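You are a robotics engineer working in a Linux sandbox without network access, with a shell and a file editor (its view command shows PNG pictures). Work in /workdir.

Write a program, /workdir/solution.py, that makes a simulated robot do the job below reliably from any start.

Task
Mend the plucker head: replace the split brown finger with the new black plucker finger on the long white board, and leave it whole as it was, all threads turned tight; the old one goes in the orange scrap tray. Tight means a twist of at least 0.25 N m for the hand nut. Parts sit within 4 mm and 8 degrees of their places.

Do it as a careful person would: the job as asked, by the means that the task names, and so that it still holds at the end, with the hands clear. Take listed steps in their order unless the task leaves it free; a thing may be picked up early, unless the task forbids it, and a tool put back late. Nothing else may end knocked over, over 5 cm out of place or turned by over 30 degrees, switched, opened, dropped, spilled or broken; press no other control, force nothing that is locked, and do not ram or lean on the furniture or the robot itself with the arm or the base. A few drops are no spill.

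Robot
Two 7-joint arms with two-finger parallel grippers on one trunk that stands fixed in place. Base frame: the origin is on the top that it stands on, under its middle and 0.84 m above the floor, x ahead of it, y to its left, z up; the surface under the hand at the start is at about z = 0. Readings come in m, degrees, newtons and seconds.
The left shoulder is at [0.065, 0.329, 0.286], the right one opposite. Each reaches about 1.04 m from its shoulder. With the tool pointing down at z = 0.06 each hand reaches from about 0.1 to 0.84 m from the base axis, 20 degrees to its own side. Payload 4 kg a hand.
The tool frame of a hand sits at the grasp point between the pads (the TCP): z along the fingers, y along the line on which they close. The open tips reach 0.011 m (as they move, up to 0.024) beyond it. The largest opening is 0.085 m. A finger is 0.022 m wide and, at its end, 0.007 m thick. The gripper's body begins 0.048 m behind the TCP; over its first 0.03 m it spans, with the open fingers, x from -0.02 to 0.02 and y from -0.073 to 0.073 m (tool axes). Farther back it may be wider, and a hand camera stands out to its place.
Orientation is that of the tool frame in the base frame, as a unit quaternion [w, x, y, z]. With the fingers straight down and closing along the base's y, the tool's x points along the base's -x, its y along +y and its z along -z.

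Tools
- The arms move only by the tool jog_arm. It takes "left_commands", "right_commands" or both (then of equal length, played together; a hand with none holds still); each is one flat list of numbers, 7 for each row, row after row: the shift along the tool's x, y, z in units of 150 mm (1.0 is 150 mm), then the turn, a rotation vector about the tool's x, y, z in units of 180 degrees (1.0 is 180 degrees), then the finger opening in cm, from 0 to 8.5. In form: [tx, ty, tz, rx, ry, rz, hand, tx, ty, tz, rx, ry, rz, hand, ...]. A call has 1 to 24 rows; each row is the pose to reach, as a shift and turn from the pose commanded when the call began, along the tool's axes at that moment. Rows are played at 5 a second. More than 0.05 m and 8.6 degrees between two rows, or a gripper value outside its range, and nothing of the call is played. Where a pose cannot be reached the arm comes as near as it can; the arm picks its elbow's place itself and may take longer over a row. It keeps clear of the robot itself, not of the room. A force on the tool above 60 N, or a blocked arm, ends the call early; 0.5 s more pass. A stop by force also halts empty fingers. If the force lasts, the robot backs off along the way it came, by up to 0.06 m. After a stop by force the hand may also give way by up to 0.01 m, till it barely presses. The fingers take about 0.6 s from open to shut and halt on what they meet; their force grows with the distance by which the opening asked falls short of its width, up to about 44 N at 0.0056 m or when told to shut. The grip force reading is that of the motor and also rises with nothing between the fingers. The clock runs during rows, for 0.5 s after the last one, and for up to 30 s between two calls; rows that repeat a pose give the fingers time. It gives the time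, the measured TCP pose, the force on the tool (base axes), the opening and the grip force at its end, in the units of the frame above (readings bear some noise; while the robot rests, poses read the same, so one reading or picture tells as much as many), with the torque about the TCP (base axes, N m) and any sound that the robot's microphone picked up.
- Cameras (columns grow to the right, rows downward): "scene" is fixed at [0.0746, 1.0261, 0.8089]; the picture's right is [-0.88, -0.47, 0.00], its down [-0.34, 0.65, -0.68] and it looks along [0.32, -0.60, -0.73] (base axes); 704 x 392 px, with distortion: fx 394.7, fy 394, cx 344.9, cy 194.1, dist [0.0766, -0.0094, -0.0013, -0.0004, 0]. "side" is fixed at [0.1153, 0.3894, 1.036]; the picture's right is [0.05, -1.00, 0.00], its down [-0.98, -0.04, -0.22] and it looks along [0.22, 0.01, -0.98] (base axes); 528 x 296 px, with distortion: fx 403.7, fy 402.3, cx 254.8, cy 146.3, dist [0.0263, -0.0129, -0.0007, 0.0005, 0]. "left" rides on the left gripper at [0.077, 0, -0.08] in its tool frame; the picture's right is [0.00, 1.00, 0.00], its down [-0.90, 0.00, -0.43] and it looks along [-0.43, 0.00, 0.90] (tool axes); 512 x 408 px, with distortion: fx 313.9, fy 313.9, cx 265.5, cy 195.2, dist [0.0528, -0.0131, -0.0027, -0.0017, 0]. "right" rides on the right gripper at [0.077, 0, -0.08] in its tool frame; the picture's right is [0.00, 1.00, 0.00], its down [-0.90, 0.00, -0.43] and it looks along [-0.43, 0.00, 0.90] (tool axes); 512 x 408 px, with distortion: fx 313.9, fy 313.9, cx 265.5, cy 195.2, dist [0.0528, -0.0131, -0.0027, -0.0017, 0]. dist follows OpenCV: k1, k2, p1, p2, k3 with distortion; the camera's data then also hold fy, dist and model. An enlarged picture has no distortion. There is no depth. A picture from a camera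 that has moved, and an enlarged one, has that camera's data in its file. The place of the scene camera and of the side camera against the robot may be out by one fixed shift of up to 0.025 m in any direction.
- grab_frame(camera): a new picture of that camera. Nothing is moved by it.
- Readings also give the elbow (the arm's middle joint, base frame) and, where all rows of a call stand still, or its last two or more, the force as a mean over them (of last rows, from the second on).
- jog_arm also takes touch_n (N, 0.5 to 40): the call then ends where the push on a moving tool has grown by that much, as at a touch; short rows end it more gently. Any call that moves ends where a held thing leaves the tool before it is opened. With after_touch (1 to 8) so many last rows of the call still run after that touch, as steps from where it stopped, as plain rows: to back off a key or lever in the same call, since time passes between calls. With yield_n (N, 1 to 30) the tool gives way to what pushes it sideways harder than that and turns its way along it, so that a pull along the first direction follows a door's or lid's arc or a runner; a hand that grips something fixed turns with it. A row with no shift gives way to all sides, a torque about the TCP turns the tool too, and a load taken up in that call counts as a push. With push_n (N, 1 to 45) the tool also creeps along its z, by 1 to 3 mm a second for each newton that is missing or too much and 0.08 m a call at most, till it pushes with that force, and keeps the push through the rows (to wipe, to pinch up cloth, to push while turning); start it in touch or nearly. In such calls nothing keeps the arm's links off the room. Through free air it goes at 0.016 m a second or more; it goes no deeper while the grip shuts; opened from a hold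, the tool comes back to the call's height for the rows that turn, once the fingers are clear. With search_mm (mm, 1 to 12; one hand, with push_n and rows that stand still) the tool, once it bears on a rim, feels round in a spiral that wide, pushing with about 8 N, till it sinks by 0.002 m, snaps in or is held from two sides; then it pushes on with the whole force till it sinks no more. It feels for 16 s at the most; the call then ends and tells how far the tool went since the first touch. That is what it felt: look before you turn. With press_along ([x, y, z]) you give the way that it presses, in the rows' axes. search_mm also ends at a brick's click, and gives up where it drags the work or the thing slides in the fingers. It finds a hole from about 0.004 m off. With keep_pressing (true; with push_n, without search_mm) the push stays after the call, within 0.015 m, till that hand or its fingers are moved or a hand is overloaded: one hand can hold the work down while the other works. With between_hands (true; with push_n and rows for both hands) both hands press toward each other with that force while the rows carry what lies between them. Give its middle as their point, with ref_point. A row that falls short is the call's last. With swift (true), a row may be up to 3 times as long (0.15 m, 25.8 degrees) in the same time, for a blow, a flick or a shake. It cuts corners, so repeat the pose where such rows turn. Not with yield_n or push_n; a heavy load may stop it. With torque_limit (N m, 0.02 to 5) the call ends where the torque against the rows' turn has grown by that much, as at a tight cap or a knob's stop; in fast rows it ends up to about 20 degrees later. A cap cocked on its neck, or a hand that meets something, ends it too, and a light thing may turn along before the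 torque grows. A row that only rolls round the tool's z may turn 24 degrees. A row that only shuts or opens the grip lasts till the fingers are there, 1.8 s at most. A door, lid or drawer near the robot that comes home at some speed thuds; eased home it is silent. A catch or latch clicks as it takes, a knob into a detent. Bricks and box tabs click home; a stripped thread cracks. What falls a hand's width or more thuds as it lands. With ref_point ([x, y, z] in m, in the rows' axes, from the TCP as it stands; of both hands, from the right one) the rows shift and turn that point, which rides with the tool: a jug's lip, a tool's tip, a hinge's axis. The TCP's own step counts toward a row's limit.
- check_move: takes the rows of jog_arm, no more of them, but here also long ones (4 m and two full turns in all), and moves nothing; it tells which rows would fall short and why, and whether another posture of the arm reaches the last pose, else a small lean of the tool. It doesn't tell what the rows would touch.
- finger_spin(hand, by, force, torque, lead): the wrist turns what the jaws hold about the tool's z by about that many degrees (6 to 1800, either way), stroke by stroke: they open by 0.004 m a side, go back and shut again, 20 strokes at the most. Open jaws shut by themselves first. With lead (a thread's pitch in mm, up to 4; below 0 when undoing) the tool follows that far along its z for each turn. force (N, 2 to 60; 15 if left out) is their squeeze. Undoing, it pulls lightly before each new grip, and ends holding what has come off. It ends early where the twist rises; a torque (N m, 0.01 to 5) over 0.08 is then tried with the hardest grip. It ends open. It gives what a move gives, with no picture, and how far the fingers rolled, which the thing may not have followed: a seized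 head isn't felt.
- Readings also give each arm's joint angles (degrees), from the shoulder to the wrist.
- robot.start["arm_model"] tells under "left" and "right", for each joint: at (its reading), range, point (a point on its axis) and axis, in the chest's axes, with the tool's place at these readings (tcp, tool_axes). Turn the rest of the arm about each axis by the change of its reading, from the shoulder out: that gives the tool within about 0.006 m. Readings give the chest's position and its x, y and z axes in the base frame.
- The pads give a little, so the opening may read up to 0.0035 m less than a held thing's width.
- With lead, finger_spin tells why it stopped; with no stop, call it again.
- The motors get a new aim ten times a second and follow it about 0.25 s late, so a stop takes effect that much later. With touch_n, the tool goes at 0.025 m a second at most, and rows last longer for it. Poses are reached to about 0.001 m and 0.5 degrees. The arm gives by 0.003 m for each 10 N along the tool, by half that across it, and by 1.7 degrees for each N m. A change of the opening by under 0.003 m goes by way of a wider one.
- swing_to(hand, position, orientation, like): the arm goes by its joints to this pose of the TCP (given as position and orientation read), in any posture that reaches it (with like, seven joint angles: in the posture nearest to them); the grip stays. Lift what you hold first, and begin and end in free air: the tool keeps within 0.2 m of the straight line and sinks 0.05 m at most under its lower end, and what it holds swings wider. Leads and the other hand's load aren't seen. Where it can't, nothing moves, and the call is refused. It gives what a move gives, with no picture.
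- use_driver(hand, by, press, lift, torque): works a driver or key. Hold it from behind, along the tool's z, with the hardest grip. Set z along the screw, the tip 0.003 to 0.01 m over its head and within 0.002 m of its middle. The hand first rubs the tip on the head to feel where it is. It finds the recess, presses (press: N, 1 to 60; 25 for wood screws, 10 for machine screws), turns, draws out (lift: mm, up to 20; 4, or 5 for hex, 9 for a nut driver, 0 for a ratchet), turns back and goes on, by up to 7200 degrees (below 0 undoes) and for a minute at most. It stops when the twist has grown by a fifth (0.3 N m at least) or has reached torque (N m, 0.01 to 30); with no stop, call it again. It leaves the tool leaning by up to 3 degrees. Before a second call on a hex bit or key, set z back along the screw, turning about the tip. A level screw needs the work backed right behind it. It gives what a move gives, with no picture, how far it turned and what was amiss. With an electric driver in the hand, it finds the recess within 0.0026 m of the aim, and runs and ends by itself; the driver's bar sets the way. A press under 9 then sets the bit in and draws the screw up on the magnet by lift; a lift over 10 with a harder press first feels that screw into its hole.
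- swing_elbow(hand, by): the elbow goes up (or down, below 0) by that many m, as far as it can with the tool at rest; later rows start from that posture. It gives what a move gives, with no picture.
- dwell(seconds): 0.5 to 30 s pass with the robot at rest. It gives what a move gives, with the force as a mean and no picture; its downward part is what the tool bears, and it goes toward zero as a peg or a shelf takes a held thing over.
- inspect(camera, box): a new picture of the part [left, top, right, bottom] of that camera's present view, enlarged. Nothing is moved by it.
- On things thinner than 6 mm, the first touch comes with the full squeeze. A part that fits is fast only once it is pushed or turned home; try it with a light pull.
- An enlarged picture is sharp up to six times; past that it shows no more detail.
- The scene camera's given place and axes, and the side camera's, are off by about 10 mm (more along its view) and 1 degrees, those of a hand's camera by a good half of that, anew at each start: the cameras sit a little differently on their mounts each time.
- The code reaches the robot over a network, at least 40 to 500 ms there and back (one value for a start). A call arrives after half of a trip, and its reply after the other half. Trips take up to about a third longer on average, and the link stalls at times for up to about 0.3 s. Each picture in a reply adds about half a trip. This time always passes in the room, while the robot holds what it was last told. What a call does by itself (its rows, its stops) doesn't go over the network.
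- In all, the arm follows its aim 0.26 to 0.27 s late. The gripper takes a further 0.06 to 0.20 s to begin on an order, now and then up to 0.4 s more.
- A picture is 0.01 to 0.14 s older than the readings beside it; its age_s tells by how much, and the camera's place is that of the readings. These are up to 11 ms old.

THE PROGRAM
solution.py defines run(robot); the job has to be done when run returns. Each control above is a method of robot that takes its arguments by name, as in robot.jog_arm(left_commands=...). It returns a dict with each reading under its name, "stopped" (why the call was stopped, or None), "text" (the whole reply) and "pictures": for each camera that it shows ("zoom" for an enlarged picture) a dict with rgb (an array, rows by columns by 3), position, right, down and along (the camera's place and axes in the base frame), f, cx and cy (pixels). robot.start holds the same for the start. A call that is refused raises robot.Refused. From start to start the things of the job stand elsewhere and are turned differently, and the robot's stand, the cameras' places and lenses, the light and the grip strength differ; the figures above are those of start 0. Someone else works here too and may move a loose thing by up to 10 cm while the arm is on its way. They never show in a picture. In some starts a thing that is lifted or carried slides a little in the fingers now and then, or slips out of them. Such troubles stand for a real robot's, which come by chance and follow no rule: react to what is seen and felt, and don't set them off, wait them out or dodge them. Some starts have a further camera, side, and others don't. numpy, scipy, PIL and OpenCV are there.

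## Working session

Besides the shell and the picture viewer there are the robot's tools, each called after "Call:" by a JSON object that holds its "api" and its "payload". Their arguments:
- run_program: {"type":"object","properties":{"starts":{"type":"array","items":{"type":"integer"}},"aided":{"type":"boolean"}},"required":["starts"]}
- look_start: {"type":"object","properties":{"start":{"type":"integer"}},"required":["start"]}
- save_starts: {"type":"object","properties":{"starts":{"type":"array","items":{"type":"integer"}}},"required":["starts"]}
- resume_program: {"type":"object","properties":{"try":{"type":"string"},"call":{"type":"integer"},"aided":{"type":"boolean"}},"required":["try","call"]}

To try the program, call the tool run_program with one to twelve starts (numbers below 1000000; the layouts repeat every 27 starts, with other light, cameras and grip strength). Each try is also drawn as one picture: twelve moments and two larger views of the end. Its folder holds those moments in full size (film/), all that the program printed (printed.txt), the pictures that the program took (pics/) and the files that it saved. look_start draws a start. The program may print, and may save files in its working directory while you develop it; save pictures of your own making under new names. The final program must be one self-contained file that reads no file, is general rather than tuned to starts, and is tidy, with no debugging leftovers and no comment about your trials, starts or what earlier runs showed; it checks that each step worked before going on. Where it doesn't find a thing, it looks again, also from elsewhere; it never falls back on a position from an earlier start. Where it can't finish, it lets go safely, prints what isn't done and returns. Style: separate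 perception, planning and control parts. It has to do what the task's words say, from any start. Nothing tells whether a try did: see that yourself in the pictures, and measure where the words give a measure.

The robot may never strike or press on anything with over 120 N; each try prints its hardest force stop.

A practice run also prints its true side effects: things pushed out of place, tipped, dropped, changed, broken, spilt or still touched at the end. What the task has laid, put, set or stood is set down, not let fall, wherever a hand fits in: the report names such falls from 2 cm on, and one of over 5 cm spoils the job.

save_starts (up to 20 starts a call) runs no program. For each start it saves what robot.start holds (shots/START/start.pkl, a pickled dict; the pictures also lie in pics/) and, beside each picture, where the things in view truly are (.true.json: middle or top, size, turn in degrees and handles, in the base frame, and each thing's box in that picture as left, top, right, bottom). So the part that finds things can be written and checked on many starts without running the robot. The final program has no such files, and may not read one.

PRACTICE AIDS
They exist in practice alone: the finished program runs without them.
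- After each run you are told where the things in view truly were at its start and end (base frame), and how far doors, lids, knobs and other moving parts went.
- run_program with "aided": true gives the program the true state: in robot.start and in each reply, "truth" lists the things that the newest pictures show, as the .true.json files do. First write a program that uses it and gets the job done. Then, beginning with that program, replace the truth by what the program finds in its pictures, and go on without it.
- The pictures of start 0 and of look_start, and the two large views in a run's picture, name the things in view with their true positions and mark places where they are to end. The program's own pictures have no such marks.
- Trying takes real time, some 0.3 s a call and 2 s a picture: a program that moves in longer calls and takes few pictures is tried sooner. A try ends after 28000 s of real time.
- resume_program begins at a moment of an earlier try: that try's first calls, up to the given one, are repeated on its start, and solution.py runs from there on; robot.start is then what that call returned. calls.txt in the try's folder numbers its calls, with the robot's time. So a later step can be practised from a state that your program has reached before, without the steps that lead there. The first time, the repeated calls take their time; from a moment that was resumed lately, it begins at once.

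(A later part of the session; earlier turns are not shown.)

```bash
cd /workdir; cat src/e_job.py
```

```text
# ======================================================================================
# The job: look, choose a step, do it, and look again
# ======================================================================================

MOST_STEPS = 36
MOST_SETBACKS = 6   # in a row


class Job:
    def __init__(self, robot):
        self.robot, self.arm, self.bench = robot, Arm(robot, "left"), Bench()
        self.camera = Camera(robot.start["pictures"]["left"], self.arm.tool)
        self.planner = Planner(self.arm.model, self.bench)
        self.grip = None        # pose of the held part in the tool frame
        self.last_seen = {}     # where to look first for a part whose pose is not known

    # ---- Getting about

    def go(self, way):
        if way.ready:
            self.get_ready(way.ready)
        for passed, waypoint in zip([self.arm.stance] + way.waypoints, way.waypoints):
            if not alike(waypoint, self.arm.stance, 0.004, 2):
                self.arm.make_sure_of(passed, 0.012)
                self.arm.move(waypoint)

    @property
    def body(self):
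        return Body(max(self.arm.width, self.arm.opening), self.arm.load, self.grip)

    def travel(self, stances):
        """Go through free air to the first of the stances that can be reached, or clear above it."""
        way = self.planner.way(self.arm.posture, stances, self.body)
        if way:
            self.go(way)
        return way is not None

    def rise(self):
        """Go straight up till the hand and what it holds are clear of everything."""
        self.arm.move(*self.planner.clear([self.arm.stance], self.body))

    def get_ready(self, posture=None):
        """Rise, draw back from the shelves and unwind the arm."""
        arm = self.arm
        posture = posture or arm.model.ready()
        if arm.tool.p[2] < 0.135:
            arm.move(raised(arm.stance, 0.14 - arm.tool.p[2]))
        back, up = np.clip([arm.model.wrist(arm.tool)[0] - 0.31, 0.22 - arm.tool.p[2]], 0, [0.06, 0.1])
        if back + up > 0.015:
            arm.move(raised(arm.stance, up) - [back, 0, 0, 0, 0, 0])
        if not arm.model.swings(arm.joints, posture.joints):
            arm.move(posture.stance)
        if np.abs(arm.joints - posture.joints).max() > 5:
            try:
                for joints in arm.model.swings(arm.joints, posture.joints) or ():
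                    arm.swing(joints)
            except Refusal:
                arm.move(posture.stance)

    def park_idle_arm(self):
        """Draw the right hand back to its own side."""
        idle = Arm(self.robot, "right")
        idle.move(np.r_[0.30, min(idle.tool.p[1], -0.3), max(idle.tool.p[2], 0.33), idle.stance[3:]])

    # ---- Looking

    def look(self):
        return View(self.camera, self.arm.picture(), self.arm.tool, self.arm.width)

    def look_at(self, target, distance, angles):
        """Views of the target, one for each (turn, leans, aside) that the arm can reach."""
        if self.arm.opening < WIDE_OPEN:
            self.arm.grip(WIDE_OPEN)
        return [self.look() for angle in angles
                if self.travel(self.planner.viewpoints(self.camera.mount, target, distance, *angle))]

    def look_closely(self, target, distance):
        """Two views of the target from its two sides."""
        return self.look_at(target, distance, [(0, (8, 20, 32, 44, -8, -20), aside) for aside in (-0.25, 0.25)])

    def look_round(self, target):
        """Views of the target from all the sides that the arm can get to."""
        return self.look_at(target, 0.25, [(-80, (-12, 0), 0), (-40, (15,), 0), (0, (0, 10), 0),
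                                           (40, (15,), 0), (80, (-12, 0), 0)])

    def look_over_bench(self, wide=False):
        """Views along the board; wide ones take in the counter before and behind it."""
        self.get_ready()
        targets = [(0.38, y) for y in (0.12, 0.33, 0.54, 0.75)]
        if wide:
            targets = [(0.5, y) for y in (0.05, 0.3, 0.55, 0.8)] + [(0.24, y) for y in (0.8, 0.55, 0.3, 0.05)]
        return [view for x, y in targets for view in self.look_at(
            np.array([x, y, 0]), 0.36, [(-0.6 * self.arm.model.outwards([x, y, 0]), (24, 10, 36, 0), 0)])]

    def shows(self, views, part):
        """Whether the views still show the part where it is thought to be."""
        sights = [Sight(view, part.colour, self.bench.things(but=[part])) for view in views]
        return match(part, self.bench.parts[part], sights) > WEAK_MATCH

    def find_head(self):
        """Find the whole head and its split finger, and fit the camera's mount on the way."""
        for wide in (False, True):
            views = self.look_over_bench(wide)
            head = find_whole_head(views, self.bench.level)
            if head is not None:
                break
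        else:
            raise Setback("the plucker head is not in sight")
        close = self.look_round(head + PLATE.seat * UP)
        head = calibrate(self.camera, views + close, head)
        hub = find_hub(close, self.bench, Pose(head), covered=True)
        odd = hub and odd_sockets(close, hub, covered=True)
        if not odd:
            raise Setback("the split finger is not in sight")
        self.bench.hub = hub.spun(45 * odd[0])
        self.bench.parts.update({part: self.bench.seat(part) for part in (OLD, PLATE, NUT)})
        return views

    def check_head(self):
        """Look at the head again: where it stands, what is on it, and which socket lacks a black finger."""
        bench = self.bench
        on_head = [part for part in (PLATE, NUT, OLD, NEW) if bench.lies_on(part, HUB)]
        covered = bench.fitted(PLATE)
        self.get_ready()
        for distance in (0.25, 0.38, 0.25):
            views = self.look_closely(bench.hub.p + 0.05 * UP, distance)
            hub = find_hub(views, bench, bench.hub, covered)
            if hub:
                shift, moved = hub @ bench.hub.inverse(), level_distance(hub.p, bench.hub.p)
                bench.hub = hub
                bench.parts.update({part: shift @ bench.parts[part] for part in on_head})
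                if distance < 0.3 and moved < 0.02:
                    break
        if hub is None:
            raise Setback("the head is not where it was")
        odd = odd_sockets(views, hub, covered)
        if odd and 0 not in odd and (covered or not bench.lies_on(NUT, HUB)):
            bench.hub = hub.spun(45 * odd[0])
            bench.parts.update({part: bench.seat(part) for part in on_head if part is OLD})
        for part in on_head:
            hidden = covered and part in (OLD, NEW) and bench.fitted(part)
            if not hidden and not self.spot(part, views, bench.parts[part]):
                self.forget(part)
            if bench.fitted(part):
                bench.parts[part] = bench.seat(part)

    def check_tray(self, views):
        """Find the tray, or note that it has moved."""
        bench = self.bench
        tray = find_tray(views, bench.level) or bench.tray or find_tray(self.look_over_bench(wide=True), bench.level)
        if tray is None:
            raise Setback("the scrap tray is not in sight")
        if not (bench.tray and bench.tray.takes_in(tray)):
            bench.tray = tray

    def forget(self, part):
        if part in self.bench.parts:
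            self.last_seen[part] = self.bench.parts.pop(part)

    def spot(self, part, views, expected, least=GOOD_MATCH):
        """Note the part's pose if the views show it; returns that pose."""
        found = find_part(part, views, self.bench, expected, least)
        if not found:
            return None
        turned = wrap(found[0].spin - self.bench.hub.spin)
        self.bench.parts[part] = found[0].spun(wrap(turned, 45) - turned) if part is PLATE else found[0]
        return self.bench.parts[part]

    def guesses(self, part, views, least):
        """Poses where the part may be: where it was last, then from ever wider looks."""
        def best_in(views):
            return find_part(part, views, self.bench, least=least)[:3]

        if part in self.last_seen:
            yield self.last_seen[part]
        yield from best_in(views or self.look_over_bench())
        self.get_ready()
        yield from best_in(self.look_round(self.bench.hub.p + 0.05 * UP))
        yield from best_in(self.look_over_bench(wide=True))

    def confirm(self, part, guess, least):
        """Look for the part from close by the guess; returns whether its exact pose is known now."""
        for _ in range(2):
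            close = self.look_closely(guess.p, 0.2 + 0.6 * part.radius)
            pose = self.spot(part, close, guess, least) if len(close) > 1 else None
            if pose is None or level_distance(pose.p, guess.p) < 0.04:
                return pose is not None
            self.forget(part)
            guess = pose
        return False

    def locate(self, part, views=None):
        """Find a part's exact pose. Only if nothing looks quite like it does a poorer match count."""
        self.forget(part)
        for least in (GOOD_MATCH, FAIR_MATCH):
            if any(self.confirm(part, guess, least) for guess in self.guesses(part, views, least)):
                return
        raise Setback(f"the {part.name} is not to be found")

    def take_stock(self):
        """Bring all that is known up to date."""
        bench = self.bench
        first = bench.hub is None
        views = self.find_head() if first else self.look_over_bench()
        self.check_tray(views)
        for part in list(bench.parts):
            if not bench.lies_on(part, HUB) and not self.shows(views, part):
                self.forget(part)
        if PLATE not in bench.parts:
            self.locate(PLATE, views)
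        bench.note_room(measure_room(views, bench.level))
        if not first and not bench.plate_astray:
            self.check_head()
        for part in (PLATE, NUT, NEW, OLD):
            if part not in bench.parts and (part is PLATE or not bench.plate_astray):
                self.locate(part, views)

    # ---- Handling

    def look_at_grip(self):
        """See whether the held part has slid between the pads."""
        self.grip = check_grip(self.arm.load, self.grip, self.look(), self.bench) or self.grip

    def grasp(self, part, way):
        """Come down over the part, make sure that it is still there, and shut the jaws on it."""
        arm, pose, stance = self.arm, self.bench.parts[part], way.end.stance
        arm.grip(part.width + JAW_GAP)
        self.go(way)
        arm.line_up(stance)
        if not self.shows([self.look()], part):
            raise Setback(f"the {part.name} is not where it was")
        self.planner.missed.append(stance)
        if not arm.feel(stance[2], 3):
            arm.settle(stance)
        elif arm.tool.p[2] < stance[2] + 0.004:
            arm.settle(raised(stance, arm.tool.p[2] + 0.0015 - stance[2]))
        else:
            raise Setback(f"the hand met something on its way down to the {part.name}")
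        self.forget(part)
        arm.grip(0)
        if abs(arm.width - part.width) > 0.007:
            raise Setback(f"the jaws did not close on the {part.name} as they should")
        self.planner.missed.pop()
        self.grip = arm.tool.inverse() @ pose
        self.grip.p[1] = 0
        arm.load = part

    def lift(self, slowly):
        """Raise the held part clear of everything, feeling for a snag on the first stretch."""
        if self.arm.feel(self.arm.tool.p[2] + slowly, 10):
            part = self.arm.load
            self.arm.let_go()
            raise Setback(f"the {part.name} is stuck")
        self.rise()
        self.look_at_grip()

    def bring(self, goals):
        """Carry the held part till it is clear above the first goal that can be reached; returns the stance there."""
        for arrived in (False, True):
            way = self.planner.placing(self.arm.posture, self.arm.load, self.grip, goals)
            if way is None:
                raise Setback(f"there is no way to set the {self.arm.load.name} down")
            self.go(way)
            if not arrived:
                self.look_at_grip()
        self.arm.line_up(way.end.stance)
        return way.end.stance

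    def release(self):
        """Let go of the held part and get clear of it. Off the head, it is to be looked at anew."""
        part = self.arm.load
        self.bench.parts[part] = self.arm.tool @ self.grip
        self.arm.let_go()
        self.rise()
        if not self.bench.lies_on(part, HUB):
            self.forget(part)

    def set_down(self, goals):
        """Lower the held part till it touches, and let go of it."""
        stance = self.bring(goals)
        if not self.arm.feel(stance[2] - 0.025, 3) or self.arm.tool.p[2] > stance[2] + 0.015:
            raise Setback(f"the {self.arm.load.name} did not come to rest")
        self.release()

    def insert(self, depth):
        """Slide the held part down towards its seat till only `depth` is left of the way."""
        arm, part = self.arm, self.arm.load
        for _ in range(3):
            stance = self.bring([self.bench.seat(part)])
            if not arm.feel(stance[2] + part.entry + 0.005, 4):
                arm.line_up(stance)
                met = arm.feel(stance[2] + depth - 0.008, 4)
                if met and arm.tool.p[2] > stance[2] + depth + 0.004:
                    arm.feel_for_hole()
                if met and arm.tool.p[2] < stance[2] + depth + 0.005:
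                    return
            self.lift(max(stance[2] + part.entry - arm.tool.p[2], 0) + 0.004)
        raise Setback(f"the {part.name} does not go in")

    def seat_held_part(self):
        """Put the held part where the job wants it."""
        part = self.arm.load
        if part is OLD:
            self.set_down(self.planner.places(OLD))
        elif part is NUT:
            self.insert(THREAD_LENGTH)
            self.arm.start_thread()
            self.tighten_nut()
        else:
            self.insert(0)
            self.release()

    def tighten_nut(self):
        self.arm.tighten()
        self.bench.tight = True
        self.bench.parts[NUT] = self.bench.seat(NUT)
        self.rise()

    def move_part(self, part, where):
        """Take a part to where it should go, or else to a rest from which the next hold will get it there."""
        bench, planner = self.bench, self.planner
        on_stud, on_head = part is NUT and bench.fitted(NUT, above=0.02), bench.lies_on(part, HUB)
        choices = [(planner.places, {NUT: 0, OLD: 180}.get(part, 35))] if where is IN_PLACE else []
        choices += [(planner.upright_rests, 60), (planner.handy_rests, 180), (planner.lying_rests, 180)]
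        for goals_of, slant in choices:
            goals = goals_of(part)
            way = planner.grasping(self.arm.posture, part, goals, 0 if on_stud else slant)
            if way:
                break
        else:
            planner.missed.clear()
            if part is NUT and not on_stud and bench.fitted(PLATE) and bench.lies_on(NUT, PLATE):
                return self.move_part(PLATE, ASIDE)    # carry it out from among the fingers
            raise Setback(f"there is no way to take hold of the {part.name}")
        self.grasp(part, way)
        if on_stud:
            was_tight, bench.tight = bench.tight, False
            if where is IN_PLACE and not was_tight and self.arm.held_fast():
                return self.tighten_nut()
            self.arm.unscrew((bench.seat(NUT) @ self.grip.inverse()).p[2])
        self.lift(part.entry if on_head else 0.008)
        if goals_of == planner.places:
            self.seat_held_part()
        else:
            self.set_down(goals)

    # ---- The whole

    def lower_anyhow(self):
        """Set the held part down as it hangs, on a free spot if the arm can get to one."""
        stance, held = self.arm.stance, self.arm.tool @ self.grip
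        self.travel(stance + np.r_[(spot - held.p)[:2], 0, 0, 0, 0] for spot in self.planner.spots(self.arm.load))
        self.arm.feel(0, 3)
        self.release()

    def recover(self):
        """After a setback: set down what is still held, and get the hand clear."""
        part = self.arm.load
        if part:
            try:
                self.lift(0.008)
                self.set_down(self.planner.upright_rests(part) + self.planner.lying_rests(part))
            except Setback:
                if self.arm.load:
                    self.lower_anyhow()
        self.arm.let_go()
        self.get_ready()

    def undone(self):
        """What the job still lacks."""
        bench = self.bench
        if bench.hub is None or bench.tray is None:
            return ["the head and the tray are not both found"]
        return [text for done, text in ((bench.in_tray(OLD), "the split finger is not in the tray"),
                                        (bench.fitted(NEW), "the new finger is not fitted"),
                                        (bench.fitted(PLATE), "the plate is not on"),
                                        (bench.fitted(NUT) and bench.tight, "the nut is not tight")) if not done]

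    def run(self):
        self.park_idle_arm()
        setbacks = 0
        for _ in range(MOST_STEPS):
            try:
                if setbacks:
                    self.recover()
                self.take_stock()
                step = next_step(self.bench)
                if step is None:
                    break
                part, where = step
                print(f"Putting the {part.name} {where}.")
                if not self.bench.lies_on(part, HUB):
                    self.locate(part)
                self.move_part(part, where)
                setbacks = 0
            except Setback as setback:
                print(f"Setback: {setback}.")
                setbacks += 1
                if setbacks == MOST_SETBACKS:
                    break
        try:
            self.recover()
        except Setback as setback:
            print(f"The hand could not be drawn clear: {setback}.")
        lacking = self.undone()
        print("Not done: " + "; ".join(lacking) + "." if lacking else "The plucker head is mended.")


def run(robot):
    Job(robot).run()
```

```bash
cd /workdir; grep -v 'LOOK\|TRUE\|= find' runs/028_start92/log.txt | cut -c1-220 | head -230
```

```text
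 #1 jog_arm 11  t 3.0 [ 299.2 -301.1  369.5    0.3   -0.1 -180. ] w 0.0851 F [-0.4, 0.1, -0.4] J [ 34 -12  21 104   4  86 167] 
 > take_stock
  > find_head
   > look_over_bench False
    > get_ready
     #2 jog_arm 2  t 4.5 [309.8 521.4 370.4   0.   -0.2 180. ] w 0.0851 F [0.3, 0.0, -0.3] J [ -16   -1   22   95    0   85 -142] 
     #3 swing_to   t 12.9 [365.7 328.5 262.6  -0.2 -21.9   0.1] w 0.0851 F [0.0, 0.5, 0.1] J [  2 -12   2 130   0  40  -1] 
    #4 jog_arm 6  t 15.1 [318.6 135.7 255.9  -5.2 -23.4 -13.6] w 0.0851 F [0.2, 1.3, -0.4] J [  6  -8 -38 128  12  39 -39] 
    #6 jog_arm 6  t 17.9 [316.  330.8 256.2  -0.7 -23.7  -0.5] w 0.0851 F [0.5, 0.4, 0.3] J [  5 -21   4 137   2  40  -1] 
    #8 jog_arm 6  t 21.0 [318.8 526.9 256.9   5.5 -23.7  13. ] w 0.0851 F [-0.9, 1.2, 0.0] J [  6 -13  48 130  -3  38  32] 
    #10 jog_arm 6  t 24.7 [319.9 728.5 257.2   8.5 -22.3  20.7] w 0.0851 F [0.4, 0.3, 0.0] J [-19  24  68 106 -51  63  86] 
   #12 jog_arm 15  t 29.8 [364.2 293.7 218.6  12.5   1.9 -79.9] w 0.0851 F [0.0, 0.3, -0.7] J [ 79  25  83 116 -13  62  90] 
   #14 jog_arm 7  t 32.9 [347.8 356.4 222.7 -10.5 -11.5 -39.8] w 0.0851 F [-0.5, 0.0, 0.2] J [ 90   8 121 130 -28  54  88] 
   #16 jog_arm 7  t 36.1 [372.7 333.5 224.8   0.6  -0.1  -0.5] w 0.0851 F [-0.3, 0.7, 0.3] J [ 68  25  93 118 -27  66  37] 
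   #18 jog_arm 7  t 39.5 [346.6 314.3 223.    9.4 -11.8  39.6] w 0.0851 F [-0.4, 0.1, -0.5] J [ 90  43 121 130 -39  63   9] 
   #20 jog_arm 7  t 42.7 [340.7 375.3 219.1 -11.9   2.3  80.1] w 0.0851 F [-1.0, -0.5, -1.2] J [ 45  34  98 119 -39  82 -11] 
   = calibrate [v0, v1, v2 ..9] [371.9 334.2  14. ] -> [370.  329.9  15.9] (4.3s)
   = odd_sockets [v4, v5, v6 ..5] <[369.8 329.7  15.9] t0.0>0 s22> -> [3] (0.3s)
  > locate new finger [v0, v1, v2 ..4]
   #22 jog_arm 15  t 58.7 [472.9 139.7 110.4  -6.5 -19.  -19.3] w 0.0851 F [-0.4, -0.8, 0.0] J [ 71  39  65 124 -72  37  61] 
   #24 jog_arm 3  t 61.2 [472.7 237.4 111.8  -6.6 -18.7 -19.3] w 0.0851 F [0.8, -1.1, 0.3] J [ 56  34  64 129 -75  38  81] 
   #26 jog_arm 1  t 69.7 [472.6 237.4 132.   -6.6 -18.7 -19.3] w 0.0851 F [0.6, -0.1, 0.0] J [ 58  32  67 128 -68  39  75] 
   #27 jog_arm 5  t 71.7 [441.9 352.5 133.6   3.  -19.6   9.3] w 0.0851 F [-0.4, 0.4, -0.2] J [ 54  32  78 134 -69  36  64] 
   #29 jog_arm 3  t 74.0 [425.7 454.3 134.6   3.3 -20.1   9. ] w 0.0851 F [0.5, 1.2, -0.1] J [ 32  30  74 134 -71  40  85] 
   #30 jog_arm 1  t 75.3 [424.8 453.8 115.2   3.4 -19.5   9.7] w 0.0851 F [-0.7, -0.6, -0.1] J [ 28  32  70 135 -77  39  89] 
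   > get_ready
    #32 jog_arm 1  t 78.9 [425.2 453.7 139.2   3.4 -19.5   9.7] w 0.0851 F [-0.1, 0.1, 0.2] J [ 32  29  74 133 -68  40  81] 
    #33 jog_arm 3  t 80.5 [412.7 453.3 220.    3.3 -19.6   9.8] w 0.0851 F [-0.4, -1.1, 0.3] J [ 53  22  99 127 -47  49  63] 
    #34 swing_to   t 86.0 [365.8 328.4 262.4  -0.2 -21.7  -0.2] w 0.0851 F [0.2, -0.5, -0.5] J [  1 -12   0 130   0  40   0] 
   #35 jog_arm 13  t 89.8 [363.2 295.4 206.2  12.1   1.6 -80.7] w 0.0851 F [-0.2, 0.4, 0.6] J [ 10  11  -8 116  15  59  54] 
   #37 jog_arm 7  t 93.1 [350.1 356.3 206.4  -9.9 -11.4 -41.1] w 0.0851 F [-0.1, 0.3, -0.3] J [-12   0   8 130 -19  44  74] 
   #39 jog_arm 7  t 96.2 [372.9 336.2 210.6  -0.2   0.1  -1. ] w 0.0851 F [0.0, -0.4, -0.4] J [  1   8   3 118  -1  55   3] 
   #41 jog_arm 7  t 99.4 [340.8 313.6 206.5   9.4 -11.9  39.2] w 0.0851 F [0.2, 0.5, 0.4] J [ 13  -2  -4 132  18  43 -68] 
   #43 jog_arm 7  t 102.5 [345.8 365.8 207.3 -11.7   2.6  78.9] w 0.0851 F [0.2, -0.2, 0.1] J [ -6   9  14 119 -14  60 -51] 
   #45 jog_arm 15  t 115.2 [461.6 146.6 206.6 -10.4 -30.2 -19.3] w 0.0851 F [0.2, 0.7, 0.6] J [ 30   9   3 129  20  11 -27] 
   #46 jog_arm 4  t 117.0 [462.9 147.   94.8 -10.6 -30.4 -19.3] w 0.0851 F [-1.0, -0.2, -0.1] J [ 45  28  24 137  23 -17 -32] 
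   > get_ready 
    #48 jog_arm 2  t 119.1 [462.4 146.2 140.9 -10.5 -30.5 -19.2] w 0.0851 F [-0.3, -0.2, 0.2] J [ 43  19  19 135  25  -6 -33] 
    #49 jog_arm 3  t 120.7 [461.9 147.1 220.1 -10.6 -30.4 -19.3] w 0.0851 F [0.5, -0.8, 0.0] J [ 27   8   0 127  19  14 -25] 
    #50 swing_to   t 123.2 [359.4 269.4 262.4  -4.3 -21.6 -11.1] w 0.0851 F [-0.6, -0.3, 0.7] J [ 11 -12   0 130   0  40   0] 
   #51 jog_arm 6  t 125.6 [474.3 238.9 107.5  -6.3 -19.  -19.2] w 0.0851 F [0.9, 0.1, -0.4] J [  8  23  -3 128  -8  10  16] 
 > locate new finger
  > get_ready 
   #53 jog_arm 1  t 131.7 [473.2 239.4 140.9  -6.4 -19.1 -19.1] w 0.0851 F [-0.1, 1.6, 0.2] J [  8  18  -2 126  -7  16  15] 
   #54 jog_arm 3  t 133.3 [414.1 239.  220.2  -6.4 -19.1 -19.2] w 0.0851 F [-0.7, -0.3, -0.1] J [ 12   2  -1 127  -4  31   9] 
   #55 swing_to   t 135.1 [331.4 188.9 262.7  -9.9 -19.9 -27. ] w 0.0851 F [-0.2, 0.2, -0.6] J [ 26 -12  -1 130   0  40   0] 
  #56 jog_arm 7  t 137.6 [473.  138.5 105.4  -6.9 -18.3 -19.5] w 0.0851 F [0.1, -0.7, 0.1] J [ 28  26   2 122   4  12 -10] 
  #58 jog_arm 3  t 140.1 [471.1 238.1 106.5  -6.5 -19.1 -19.1] w 0.0851 F [-0.6, -0.2, -0.5] J [  4  24  -9 128   5   9   3] 
 > move_part new finger aside
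  = grasping  new finger [<[280.  200.   50.9] t0.0>0 s157>, <[300.  160.   50.9] t0.0>0 s157>, <[250.  170.   50.9] t0.0>0 s157> ..8] 60 -> None (0.4s)
  = grasping  new finger [<[320.  550.   26.4] t98.0>150 s-30>, <[320.  550.   26.4] t98.0>120 s-60>, <[350.  550.   26.4] t98.0>150 s-30> ..30] 180 -> READY [ 529.2  167.4   29.7   -0.6  -32.  -181.2] (0.6s)
  > grasp new finger READY [ 529.2  167.4   29.7   -0.6  -32.  -181.2]
   #60 jog_arm 1  t 154.1 [471.3 237.5 106.3  -6.3 -19.  -19.1] w 0.0284 F [-0.3, 0.3, 0.4] J [  4  24  -8 128   5   9   3] 
   > get_ready 
    #61 jog_arm 1  t 155.3 [472.1 237.5 140.   -6.4 -19.1 -19.1] w 0.0284 F [-0.7, -0.7, 0.2] J [  2  19 -11 126   4  16   4] 
    #62 jog_arm 3  t 157.1 [411.4 237.1 220.   -6.4 -19.2 -19.2] w 0.0284 F [0.4, 0.5, 0.2] J [ -2   2 -15 127  -2  31   8] 
    #63 swing_to   t 159.5 [329.  184.1 262.6 -10.6 -19.5 -28.2] w 0.0284 F [-1.3, -0.2, 0.1] J [ 27 -12   0 130  -1  40   1] 
   #64 jog_arm 22  t 164.9 [ 528.9  168.6   68.6   -0.5  -31.9 -181.3] w 0.0284 F [0.3, 1.0, 0.3] J [ 62  44  50 127  60 -20  88] 
   #65 jog_arm 1  t 166.2 [ 528.8  167.2   68.9   -0.6  -31.8 -181.3] w 0.0284 F [0.0, 0.0, -0.6] J [ 62  44  50 127  60 -20  88] 
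   #67 jog_arm 10 {'touch_n': 3} t 169.9 [ 529.8  167.5   29.4   -0.6  -31.9 -181.3] w 0.0284 F [-0.8, 0.2, -0.5] J [ 63  53  52 128  52 -28  92] 
   #68 jog_arm 1  t 171.4 [ 529.8  167.4   29.9   -0.6  -31.9 -181.3] w 0.0173 F [0.4, -0.2, 1.6] J [ 63  53  52 128  52 -28  92] 
  > lift 0.0080
   #69 jog_arm 3 {'touch_n': 10} t 172.9 [ 529.3  167.6   37.5   -0.6  -31.8 -181.3] w 0.0173 F [-0.4, 0.9, 0.6] J [ 63  51  52 128  53 -26  91] 
   #70 jog_arm 2  t 174.3 [ 529.1  167.3   88.    -0.6  -31.8 -181.3] w 0.0173 F [0.2, -0.7, 0.3] J [ 60  39  46 126  65 -15  85] 
   = check_grip new finger <[ 5.1  0.  21. ] t50.1>180 s-0> v23 -> <[ 4.6  0.2 20.2] t50.1>180 s-0> (0.2s)
  > set_down [<[320.  550.   26.4] t98.0>150 s-30>, <[320.  550.   26.4] t98.0>120 s-60>, <[350.  550.   26.4] t98.0>150 s-30> ..30]
   > bring [<[320.  550.   26.4] t98.0>150 s-30>, <[320.  550.   26.4] t98.0>120 s-60>, <[350.  550.   26.4] t98.0>150 s-30> ..30]
    > get_ready 
     #72 jog_arm 2  t 176.9 [ 529.7  167.   139.9   -0.6  -31.9 -181.2] w 0.0173 F [-0.6, 0.0, -1.0] J [ 35  25  10 123  68  10  88] 
     #73 jog_arm 3  t 178.6 [ 473.3  166.6  219.7   -0.6  -31.9 -181.3] w 0.0173 F [-0.5, 0.3, 0.1] J [ 25  10  -8 124  46  25 110] 
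     #74 swing_to   t 181.9 [ 454.   253.2  231.9   13.8  -12.6 -133.4] w 0.0173 F [0.3, 0.1, -0.3] J [ 18  13  -8 110  24  54  94] stopped (left hand): the arm was blocked; the commanded pose is now the measured one
     SETBACK stopped (left hand): the arm was blocked; the commanded pose is now the measured one
    SETBACK stopped (left hand): the arm was blocked; the commanded pose is now the measured one
   SETBACK stopped (left hand): the arm was blocked; the commanded pose is now the measured one
  SETBACK stopped (left hand): the arm was blocked; the commanded pose is now the measured one
 > recover
  > lift 0.0080
   #75 jog_arm 3 {'touch_n': 10} t 183.5 [ 450.8  252.3  237.6   13.6  -12.2 -133.6] w 0.0173 F [-4.7, -1.5, -3.8] J [ 18  13  -8 109  24  55  95] 
   #76 jog_arm 1  t 184.8 [ 450.2  252.   237.4   13.5  -12.  -133.7] w 0.0173 F [-0.5, -0.2, -0.1] J [ 18  13  -8 109  23  56  95] 
   = check_grip new finger <[ 4.6  0.2 20.2] t50.1>180 s-0> v24 -> <[ 4.9  0.2 19.7] t50.1>180 s-0> (0.1s)
  > set_down [<[280.  200.   50.9] t0.0>0 s157>, <[300.  160.   50.9] t0.0>0 s157>, <[250.  170.   50.9] t0.0>0 s157> ..870]
   > bring [<[280.  200.   50.9] t0.0>0 s157>, <[300.  160.   50.9] t0.0>0 s157>, <[250.  170.   50.9] t0.0>0 s157> ..870]
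    > get_ready 
     #78 jog_arm 2  t 188.4 [ 394.7  251.7  238.5   13.5  -12.5 -133.5] w 0.0173 F [-1.0, -0.5, -0.7] J [ 20   6 -10 117  23  55  90] 
     #79 swing_to   t 194.8 [170.3 615.7 262.5  20.5  -7.7  69.3] w 0.0173 F [0.2, 0.4, 0.2] J [-69 -12   0 130   0  40   0] 
    #80 jog_arm 13  t 198.4 [313.8 552.8  86.5 -15.7 -27.6 149.9] w 0.0173 F [-0.1, 0.1, 0.8] J [-72  31  -2 129 -54  39 -32] 
    = check_grip new finger <[ 4.9  0.2 19.7] t50.1>180 s-0> v25 -> <[ 5.1  0.2 19.1] t50.1>180 s-0> (0.1s)
    #82 jog_arm 1  t 200.6 [314.3 552.3  86.6 -15.9 -28.1 149.8] w 0.0173 F [-0.1, 0.4, 0.5] J [-72  32  -2 129 -54  39 -31] 
   #83 jog_arm 17 {'touch_n': 3} t 204.1 [315.  552.7  43.7 -15.9 -27.9 149.8] w 0.0173 F [-0.3, 0.7, 1.6] J [-75  39  -6 130 -61  32 -22] stopped in row 13 (left hand): the force on the tool changed by as much as was as
   > release
    #84 jog_arm 1  t 205.6 [315.1 552.7  43.7 -15.9 -28.1 149.8] w 0.0285 F [-0.1, -0.2, 0.4] J [-75  39  -6 130 -61  32 -22] 
    #85 jog_arm 2  t 207.0 [315.1 552.2  84.4 -15.8 -28.  149.8] w 0.0285 F [-0.2, 0.8, 1.2] J [-72  32  -3 129 -54  38 -31] 
  #86 jog_arm 1  t 208.4 [315.1 552.2  84.3 -15.9 -28.1 149.8] w 0.0396 F [-1.0, 0.0, -0.3] J [-72  32  -3 129 -54  38 -31] 
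  > get_ready
   #87 jog_arm 2  t 209.8 [314.7 553.  140.7 -15.7 -28.  149.8] w 0.0396 F [0.0, 0.3, 0.2] J [-69  23   1 127 -46  47 -42] 
   #88 jog_arm 3  t 211.5 [315.  552.6 218.9 -15.8 -28.  149.8] w 0.0396 F [0.6, 0.3, 0.6] J [-67  13   4 120 -38  60 -56] 
   #89 swing_to   t 215.6 [366.2 328.7 262.6   0.  -21.9   0.1] w 0.0396 F [-0.5, 0.0, 0.1] J [ -3 -12  -2 130  -1  40   1] 
 > take_stock
  > look_over_bench
   > get_ready
   #90 jog_arm 1  t 217.2 [366.2 328.9 262.3  -0.1 -21.9   0.2] w 0.085 F [0.3, 0.4, -0.2] J [ -3 -12  -2 130  -1  40   1] 
   #91 jog_arm 6  t 219.7 [319.5 139.8 243.7  -5.4 -23.5 -13.6] w 0.085 F [0.5, -0.4, 0.5] J [  5  -8 -38 130  13  36 -40] 
   #93 jog_arm 6  t 222.8 [318.9 335.5 244.3  -0.6 -23.7  -0.5] w 0.085 F [0.4, -0.1, -0.7] J [  4 -20   6 139   1  37   1] 
   #95 jog_arm 6  t 225.8 [318.4 533.5 245.    5.6 -23.7  12.8] w 0.085 F [-0.3, 0.5, -0.2] J [  7 -11  52 131  -7  36  37] 
   #97 jog_arm 6  t 229.6 [319.1 731.9 244.4   8.6 -22.3  21.1] w 0.085 F [-0.1, -0.1, 0.3] J [-21  25  66 107 -52  61  88] 
  > check_head
   > get_ready
    #99 swing_to   t 235.9 [365.6 328.3 262.3  -0.  -21.8  -0.2] w 0.085 F [-1.1, 0.3, 0.4] J [  0 -12   0 130   0  40   0] 
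   #100 jog_arm 3  t 237.5 [355.2 272.9 209.7   0.1  -8.   -0.7] w 0.085 F [-0.1, 0.0, -0.1] J [  4   1  -9 126   3  45 -14] 
   #102 jog_arm 4  t 240.3 [356.7 399.8 208.7  -0.4  -8.1  -1. ] w 0.085 F [-0.5, -0.2, -0.2] J [-11   2   5 126  -4  45  20] 
   = odd_sockets [v30, v31] <[370.1 330.   15.9] t0.0>0 s158> True -> [0] (0.1s)
  > locate new finger [v26, v27, v28 ..4]
   #104 jog_arm 6  t 244.1 [329.8 499.4 127.1   5.1  -6.4  39.3] w 0.085 F [-0.8, 0.9, -0.2] J [-19  14  15 133  -6  26  -1] 
   #106 jog_arm 3  t 246.4 [265.4 580.9 127.7   5.3  -6.1  39.7] w 0.085 F [1.2, -0.2, -0.1] J [-40  14  14 132 -12  27  25] 
   #108 jog_arm 1  t 252.9 [265.  581.1 143.9   5.4  -6.1  39.6] w 0.085 F [-0.7, -0.1, -0.3] J [-39  12  16 130 -10  31  23] 
   #109 jog_arm 8  t 255.8 [414.3 349.3 142.4   1.4  -7.7   9.8] w 0.085 F [0.4, -0.7, 1.6] J [ -1  16   2 125   1  32  -8] 
   #110 jog_arm 1  t 256.9 [415.3 351.3 132.4   1.2  -7.7   9.4] w 0.085 F [0.5, 0.3, 0.2] J [ -2  17   2 126   0  30  -7] 
   #112 jog_arm 1  t 258.9 [416.4 350.8 143.3   1.2  -8.    9.3] w 0.085 F [0.3, -0.1, 0.7] J [ -2  16   2 125   1  32  -7] 
   #113 jog_arm 4  t 260.7 [390.4 453.4 143.4   1.1  -7.8   9.8] w 0.085 F [0.7, 0.6, -0.2] J [-21  15   2 125  -5  32  16] 
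   #114 jog_arm 1  t 261.9 [391.1 451.8 131.3   1.4  -7.7   9.8] w 0.085 F [-0.5, 1.0, 0.0] J [-20  17   2 126  -5  30  16] 
   #116 jog_arm 5  t 276.8 [330.9 498.8 131.4   5.2  -6.3  39.5] w 0.085 F [1.3, -0.3, 0.0] J [-20  13  13 132  -4  27  -3] 
   #117 jog_arm 1  t 278.0 [329.9 501.1 125.7   5.1  -6.3  39.6] w 0.085 F [0.5, 0.9, 0.0] J [-21  14  13 133  -5  26  -2] 
   #119 jog_arm 3  t 280.4 [264.1 580.9 126.    5.1  -6.3  39.5] w 0.085 F [-0.9, 0.1, -0.9] J [-43  14  12 132 -11  27  25] 
 > locate new finger
  #121 jog_arm 3  t 286.0 [331.2 499.2 126.7   5.3  -6.   39.5] w 0.085 F [-0.1, -0.6, 0.5] J [-20  14  13 132  -4  26  -3] 
  #123 jog_arm 3  t 288.5 [263.9 580.6 127.9   4.6  -6.1  39.2] w 0.085 F [0.6, 0.1, 0.1] J [-43  14  12 131 -11  28  25] 
  #125 jog_arm 1  t 293.8 [264.9 580.4 143.5   4.8  -6.   39.2] w 0.085 F [-0.9, 0.2, -0.4] J [-42  12  13 130  -9  31  23] 
  #126 jog_arm 8  t 296.5 [414.8 347.4 142.6   1.6  -7.8   9.5] w 0.085 F [-1.1, -0.4, -0.6] J [ -2  16   0 125   3  32 -10] 
  #127 jog_arm 1  t 297.6 [414.8 348.4 131.3   1.1  -8.1   9.1] w 0.085 F [-0.1, -0.7, -0.6] J [ -3  17  -1 126   2  29  -8] 
  #129 jog_arm 1  t 299.7 [415.3 349.2 143.7   1.   -8.2   9.2] w 0.085 F [-0.1, 0.0, 1.1] J [ -4  15  -1 125   2  31  -8] 
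  #130 jog_arm 3  t 301.4 [393.9 450.9 143.5   1.2  -7.8   9.1] w 0.085 F [0.9, 0.0, 0.3] J [-22  15  -1 125  -3  32  15] 
  #131 jog_arm 1  t 302.6 [391.6 450.4 131.5   1.5  -7.7   9.7] w 0.085 F [-0.4, -0.5, 0.4] J [-22  17   0 126  -3  29  14] 
  > look_over_bench
   > get_ready
    #133 jog_arm 1  t 307.1 [391.4 450.4 139.7   1.5  -7.7   9.7] w 0.085 F [0.1, 0.2, -0.6] J [-22  16   0 126  -3  31  14] 
    #134 jog_arm 3  t 308.8 [351.1 449.1 218.9   1.5  -7.9   9.7] w 0.085 F [-0.2, -0.3, -0.7] J [-24   2   1 123  -3  47  16] 
    #135 swing_to   t 311.0 [366.1 328.1 263.    0.3 -21.9   0.2] w 0.085 F [-0.2, 0.5, 0.1] J [ -1 -12  -1 130   0  40  -1] 
   #136 jog_arm 6  t 313.4 [319.3 140.4 244.1  -5.8 -23.4 -13.7] w 0.085 F [-0.1, 1.0, -0.7] J [  5  -8 -38 130  12  36 -38] 
   #138 jog_arm 6  t 316.4 [318.9 335.9 244.3  -0.4 -24.2  -0.4] w 0.085 F [-0.1, -0.9, -0.1] J [  4 -20   5 139   1  36   1] 
   #140 jog_arm 6  t 319.5 [317.3 532.  245.7   5.5 -23.2  12.8] w 0.085 F [0.0, 0.8, 0.2] J [  6 -11  50 131  -6  36  37] 
   #142 jog_arm 6  t 323.0 [319.7 732.7 243.7   8.5 -22.3  21. ] w 0.085 F [0.1, -0.8, 1.2] J [-23  24  62 107 -50  60  86] 
  #144 jog_arm 8  t 333.4 [332.3 500.7 124.5   5.5  -6.2  39.5] w 0.085 F [0.6, 0.3, -0.5] J [ 25  28  75 134 -48  40  46] 
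  #146 jog_arm 3  t 335.9 [264.7 580.6 125.8   4.5  -6.4  39.6] w 0.085 F [-0.7, -0.1, 0.0] J [  0  26  70 133 -47  41  65] 
 > move_part new finger aside
  = grasping  new finger [<[300.  480.   50.9] t0.0>0 s158>, <[260.  490.   50.9] t0.0>0 s158>, <[240.  530.   50.9] t0.0>0 s158> ..5] 60 -> None (0.2s)
  = grasping  new finger [<[270.  160.   26.4] t98.0>-120 s60>, <[270.  160.   26.4] t98.0>-90 s90>, <[400.  600.   26.4] t98.0>120 s-60> ..30] 180 -> READY [327.3 538.8  49.4  19.5   3.7 149.9] (0.7s)
  > grasp new finger READY [327.3 538.8  49.4  19.5   3.7 149.9]
   #148 jog_arm 1  t 348.6 [264.8 580.5 125.7   4.8  -6.3  39.6] w 0.0276 F [0.1, -0.6, -0.2] J [  0  26  71 133 -47  41  65] 
   > get_ready 
    #149 jog_arm 1  t 349.8 [265.4 581.  139.7   4.7  -6.3  39.6] w 0.0276 F [0.7, -0.8, 0.3] J [  3  25  74 132 -44  42  62] 
    #150 jog_arm 3  t 351.3 [264.6 579.6 219.3   4.8  -6.3  39.6] w 0.0276 F [0.8, -0.5, -0.7] J [ 24  18  96 123 -28  55  47] 
    #151 swing_to   t 356.7 [348.9 429.6 262.4   7.1 -20.5  19.3] w 0.0276 F [-0.3, -0.5, 0.0] J [-17 -12   2 130   1  40  -1] 
   #152 jog_arm 20  t 361.8 [328.8 538.9  87.   19.8   3.3 149.6] w 0.0276 F [-0.1, 0.5, 0.0] J [  -6   26   19  132   31   22 -156] 
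   #153 jog_arm 1  t 362.9 [327.4 538.9  86.6  19.3   3.8 150.2] w 0.0276 F [-0.3, 0.3, -0.5] J [  -6   26   18  131   30   23 -156] 
   #155 jog_arm 10 {'touch_n': 3} t 366.7 [326.8 539.3  49.6  19.4   3.8 150.2] w 0.0276 F [-0.9, -0.3, -0.3] J [  -2   33   25  133   26   13 -152] 
   #156 jog_arm 1  t 368.3 [328.8 539.   53.7  19.4   3.4 150.1] w 0.0 F [0.4, -1.3, 10.6] J [  -2   32   25  133   26   14 -152] 
   SETBACK the jaws did not close on the new finger as they should
  SETBACK the jaws did not close on the new finger as they should
 > recover
  #157 jog_arm 1  t 370.6 [328.8 538.3  54.3  19.3   3.6 150.1] w 0.0108 F [0.0, -1.0, 1.6] J [  -2   32   25  133   26   14 -152] 
  > get_ready
   #158 jog_arm 3  t 372.2 [327.4 538.2 135.6  19.5   3.7 150.1] w 0.0108 F [-0.2, -0.2, -0.4] J [  -1   18   24  129   23   32 -146] 
   #159 jog_arm 3  t 373.8 [290.4 539.3 219.1  19.5   3.7 150.1] w 0.0108 F [0.5, 0.4, -0.4] J [   0    3   24  126   24   49 -141] 
   #160 swing_to   t 382.0 [366.1 328.4 262.8   0.  -21.9   0. ] w 0.0108 F [-0.3, -0.2, 0.0] J [  0 -12   0 130   0  40   0] 
 > take_stock
  > look_over_bench
   > get_ready
   #161 jog_arm 1  t 383.8 [366.  328.4 262.6   0.  -21.9  -0. ] w 0.085 F [1.3, 0.4, -0.6] J [  0 -12   0 130   0  40   0] 
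   #162 jog_arm 6  t 386.2 [320.6 140.9 244.1  -5.7 -23.3 -13.6] w 0.085 F [0.4, -0.4, -0.4] J [  6  -8 -37 130  12  36 -39] 
   #164 jog_arm 6  t 389.1 [317.6 335.9 244.   -0.3 -24.2  -0.4] w 0.085 F [-0.1, -0.3, 0.2] J [  4 -20   5 140   2  36   0] 
   #166 jog_arm 6  t 392.2 [317.6 531.  246.    5.6 -23.4  13. ] w 0.085 F [1.0, 0.8, 0.8] J [  7 -12  50 131  -5  36  35] 
   #168 jog_arm 6  t 396.4 [321.  732.4 245.1   8.8 -22.3  21. ] w 0.085 F [0.0, -0.6, -0.3] J [-22  24  63 107 -50  59  86] 
  > check_head
   > get_ready
    #170 swing_to   t 403.7 [366.3 328.4 263.2  -0.1 -21.8   0.2] w 0.085 F [-0.2, 0.5, -0.2] J [ -1 -12  -1 130   0  40   0] 
   #171 jog_arm 3  t 405.4 [354.6 274.8 208.7   0.1  -8.1  -1.4] w 0.085 F [-0.2, -0.2, 0.1] J [  3   1  -9 126   3  45 -13] 
   #173 jog_arm 4  t 408.4 [356.3 397.9 209.8  -0.4  -8.1  -0.7] w 0.085 F [0.1, 0.6, 0.2] J [-11   1   4 126  -4  45  19] 
   = odd_sockets [v53, v54] <[370.6 330.6  15.9] t0.0>0 s157> True -> [0] (0.0s)
  > locate new finger [v49, v50, v51 ..4]
   #175 jog_arm 6  t 412.2 [329.6 500.9 128.1   5.1  -6.2  39.1] w 0.085 F [-0.2, 0.1, 0.8] J [-19  14  15 132  -6  26  -1] 
   #177 jog_arm 3  t 414.7 [265.2 580.2 130.1   5.1  -6.3  39.6] w 0.085 F [-0.4, -0.4, -0.4] J [-41  14  14 132 -12  28  25] 
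   #179 jog_arm 1  t 421.1 [265.8 580.3 142.9   5.3  -6.3  39.5] w 0.085 F [-0.3, 0.0, -1.1] J [-39  12  15 130 -10  30  23] 
   #180 jog_arm 8  t 423.7 [416.2 347.7 144.9   1.3  -7.8   9.4] w 0.085 F [0.7, -0.2, 0.4] J [ -1  15   1 124   1  32  -8] 
   #181 jog_arm 1  t 424.8 [414.6 348.5 131.    1.1  -7.8   9.5] w 0.085 F [0.4, 0.5, 0.4] J [ -1  17   1 126   1  29  -8] 
   #183 jog_arm 1  t 426.8 [414.5 349.1 143.2   1.1  -8.    9.5] w 0.085 F [-0.3, 0.0, -0.3] J [ -2  15   1 125   1  32  -8] 
   #184 jog_arm 3  t 429.2 [394.  450.3 141.8   1.3  -7.8   9.4] w 0.085 F [0.5, 0.4, -0.7] J [-20  16   2 125  -4  32  16] 
   #185 jog_arm 1  t 430.4 [392.1 450.2 131.7   1.1  -7.9   8.9] w 0.085 F [-0.1, 0.0, -0.7] J [-21  17   1 126  -4  30  17] 
   #187 jog_arm 5  t 443.7 [328.1 496.9 131.5   5.3  -6.2  39.5] w 0.085 F [-0.4, 0.4, -0.9] J [-20  13  13 133  -4  27  -4] 
   #188 jog_arm 1  t 444.8 [329.7 498.3 125.4   5.3  -6.2  39.4] w 0.085 F [0.5, 0.3, 0.2] J [-20  14  13 133  -4  26  -3] 
   #190 jog_arm 3  t 447.2 [263.4 578.7 125.6   4.7  -6.3  39.1] w 0.085 F [-0.5, 0.2, -0.5] J [-44  14  11 132 -11  27  25] 
 > locate new finger
  #192 jog_arm 3  t 455.1 [329.8 498.  128.9   5.4  -6.2  39.2] w 0.085 F [1.0, 0.1, 0.6] J [-20  13  13 133  -4  26  -4] 
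  #194 jog_arm 3  t 458.2 [264.4 578.3 129.9   4.9  -5.9  39.1] w 0.085 F [-0.1, 0.2, 0.5] J [-42  14  12 132 -10  28  24] 
 > move_part new finger aside
  = grasping  new finger [<[290.  470.   50.9] t0.0>0 s157>, <[250.  500.   50.9] t0.0>0 s157>, <[330.  480.   50.9] t0.0>0 s157> ..7] 60 -> None (0.3s)
  = grasping  new finger [<[270.  160.   26.4] t98.0>-120 s60>, <[270.  160.   26.4] t98.0>-90 s90>, <[260.  190.   26.4] t98.0>-60 s120> ..30] 180 -> [325.8 537.3  48.2  19.1   5.1 -25.9] (0.3s)
  > grasp new finger [325.8 537.3  48.2  19.1   5.1 -25.9]
   #196 jog_arm 1  t 472.2 [264.5 578.3 129.9   4.9  -5.9  39.1] w 0.028 F [-0.3, 0.2, -0.1] J [-42  14  12 132 -10  28  24] 
   #197 jog_arm 10  t 476.0 [324.9 537.7  86.2  18.9   5.  -25.7] w 0.028 F [0.0, 0.2, 0.2] J [ -7  26  17 131  30  24  21] 
   #198 jog_arm 1  t 477.3 [325.7 537.2  85.9  19.6   5.1 -25.6] w 0.028 F [0.8, 0.7, 0.3] J [ -6  26  18 131  31  24  20] 
   #200 jog_arm 10 {'touch_n': 3} t 481.1 [325.4 536.7  47.8  19.6   5.2 -25.6] w 0.028 F [0.4, -0.5, -0.1] J [ -4  33  21 132  33  16  15] 
   #201 jog_arm 1  t 482.7 [327.4 535.7  52.6  19.6   4.7 -25.7] w 0.0 F [0.4, -2.6, 13.5] J [ -4  32  21 132  33  17  15] 
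   SETBACK the jaws did not close on the new finger as they should
  SETBACK the jaws did not close on the new finger as they should
 > recover
  #202 jog_arm 1  t 485.5 [327.  535.3  53.1  19.6   4.7 -25.7] w 0.0108 F [0.2, -0.1, 1.2] J [ -4  32  21 132  33  17  15] 
  > get_ready
   #203 jog_arm 3  t 487.3 [326.1 536.6 134.8  19.2   5.  -25.7] w 0.0108 F [-0.8, -0.1, -0.2] J [ -8  18  14 128  27  35  25] 
   #204 jog_arm 3  t 489.2 [284.4 535.8 220.4  19.5   5.  -25.8] w 0.0108 F [1.0, -1.0, -0.3] J [-10   3  13 125  25  51  34] 
   #205 swing_to   t 492.1 [365.8 328.4 263.2  -0.1 -21.8  -0. ] w 0.0108 F [-0.1, -0.1, -1.2] J [  0 -12   0 130   0  40   0] 
 > take_stock
  > look_over_bench
   > get_ready
   #206 jog_arm 1  t 493.9 [365.8 328.6 262.8  -0.1 -21.8  -0. ] w 0.0851 F [-1.0, 0.5, -0.1] J [  0 -12   0 130   0  40   0] 
   #207 jog_arm 6  t 496.9 [321.  141.3 242.3  -5.6 -23.6 -13.4] w 0.0851 F [0.2, -0.3, 0.0] J [  5  -7 -38 130  13  35 -40] 
   #209 jog_arm 6  t 499.9 [319.  335.3 245.8  -0.5 -24.1  -0.6] w 0.0851 F [0.5, 0.5, 1.2] J [  4 -20   5 139   2  37   0] 
   #211 jog_arm 6  t 503.0 [316.9 531.2 246.3   5.7 -23.1  12.9] w 0.0851 F [0.5, 0.4, 0.3] J [  6 -12  50 131  -5  36  35] 
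   #213 jog_arm 6  t 506.5 [320.3 733.6 243.7   8.5 -22.4  21.1] w 0.0851 F [0.6, -0.3, 0.6] J [-23  24  63 107 -51  60  87] 
  > check_head
   > get_ready
    #215 swing_to   t 512.8 [366.  328.8 262.9   0.1 -21.8   0.1] w 0.0851 F [-0.3, 0.0, 0.4] J [ -2 -12  -1 130   0  40   0] 
   #216 jog_arm 3  t 514.4 [354.5 275.8 209.6  -0.2  -8.3  -0.8] w 0.0851 F [-1.0, -0.9, 0.1] J [  2   1 -10 126   2  45 -13] 
   #218 jog_arm 4  t 517.7 [357.4 398.  209.1  -0.1  -7.8  -0.9] w 0.0851 F [-0.4, 0.2, -0.7] J [-12   2   4 126  -3  45  18] 
   = odd_sockets [v68, v69] <[369.5 330.6  15.9] t0.0>0 s157> True -> [0] (0.0s)
  > locate new finger [v64, v65, v66 ..4]
   #220 jog_arm 6  t 521.2 [328.5 497.2 126.9   4.9  -6.3  39.1] w 0.0851 F [0.1, -0.3, -0.3] J [-20  14  14 133  -6  26  -1] 
   #222 jog_arm 3  t 523.7 [263.5 578.4 129.5   5.1  -6.3  39.5] w 0.0851 F [0.0, 0.4, 0.2] J [-41  14  14 132 -12  27  25] 
 > locate new finger
  #224 jog_arm 3  t 529.5 [339.8 515.2 126.3   5.1  -6.3  40.4] w 0.0851 F [-0.5, 0.0, -1.0] J [-21  16  14 130  -7  27   0] 
  #226 jog_arm 3  t 532.7 [273.5 594.  128.8   5.4  -5.8  40.6] w 0.0851 F [0.3, 0.9, -1.1] J [-41  16  14 129 -11  28  23] 
```

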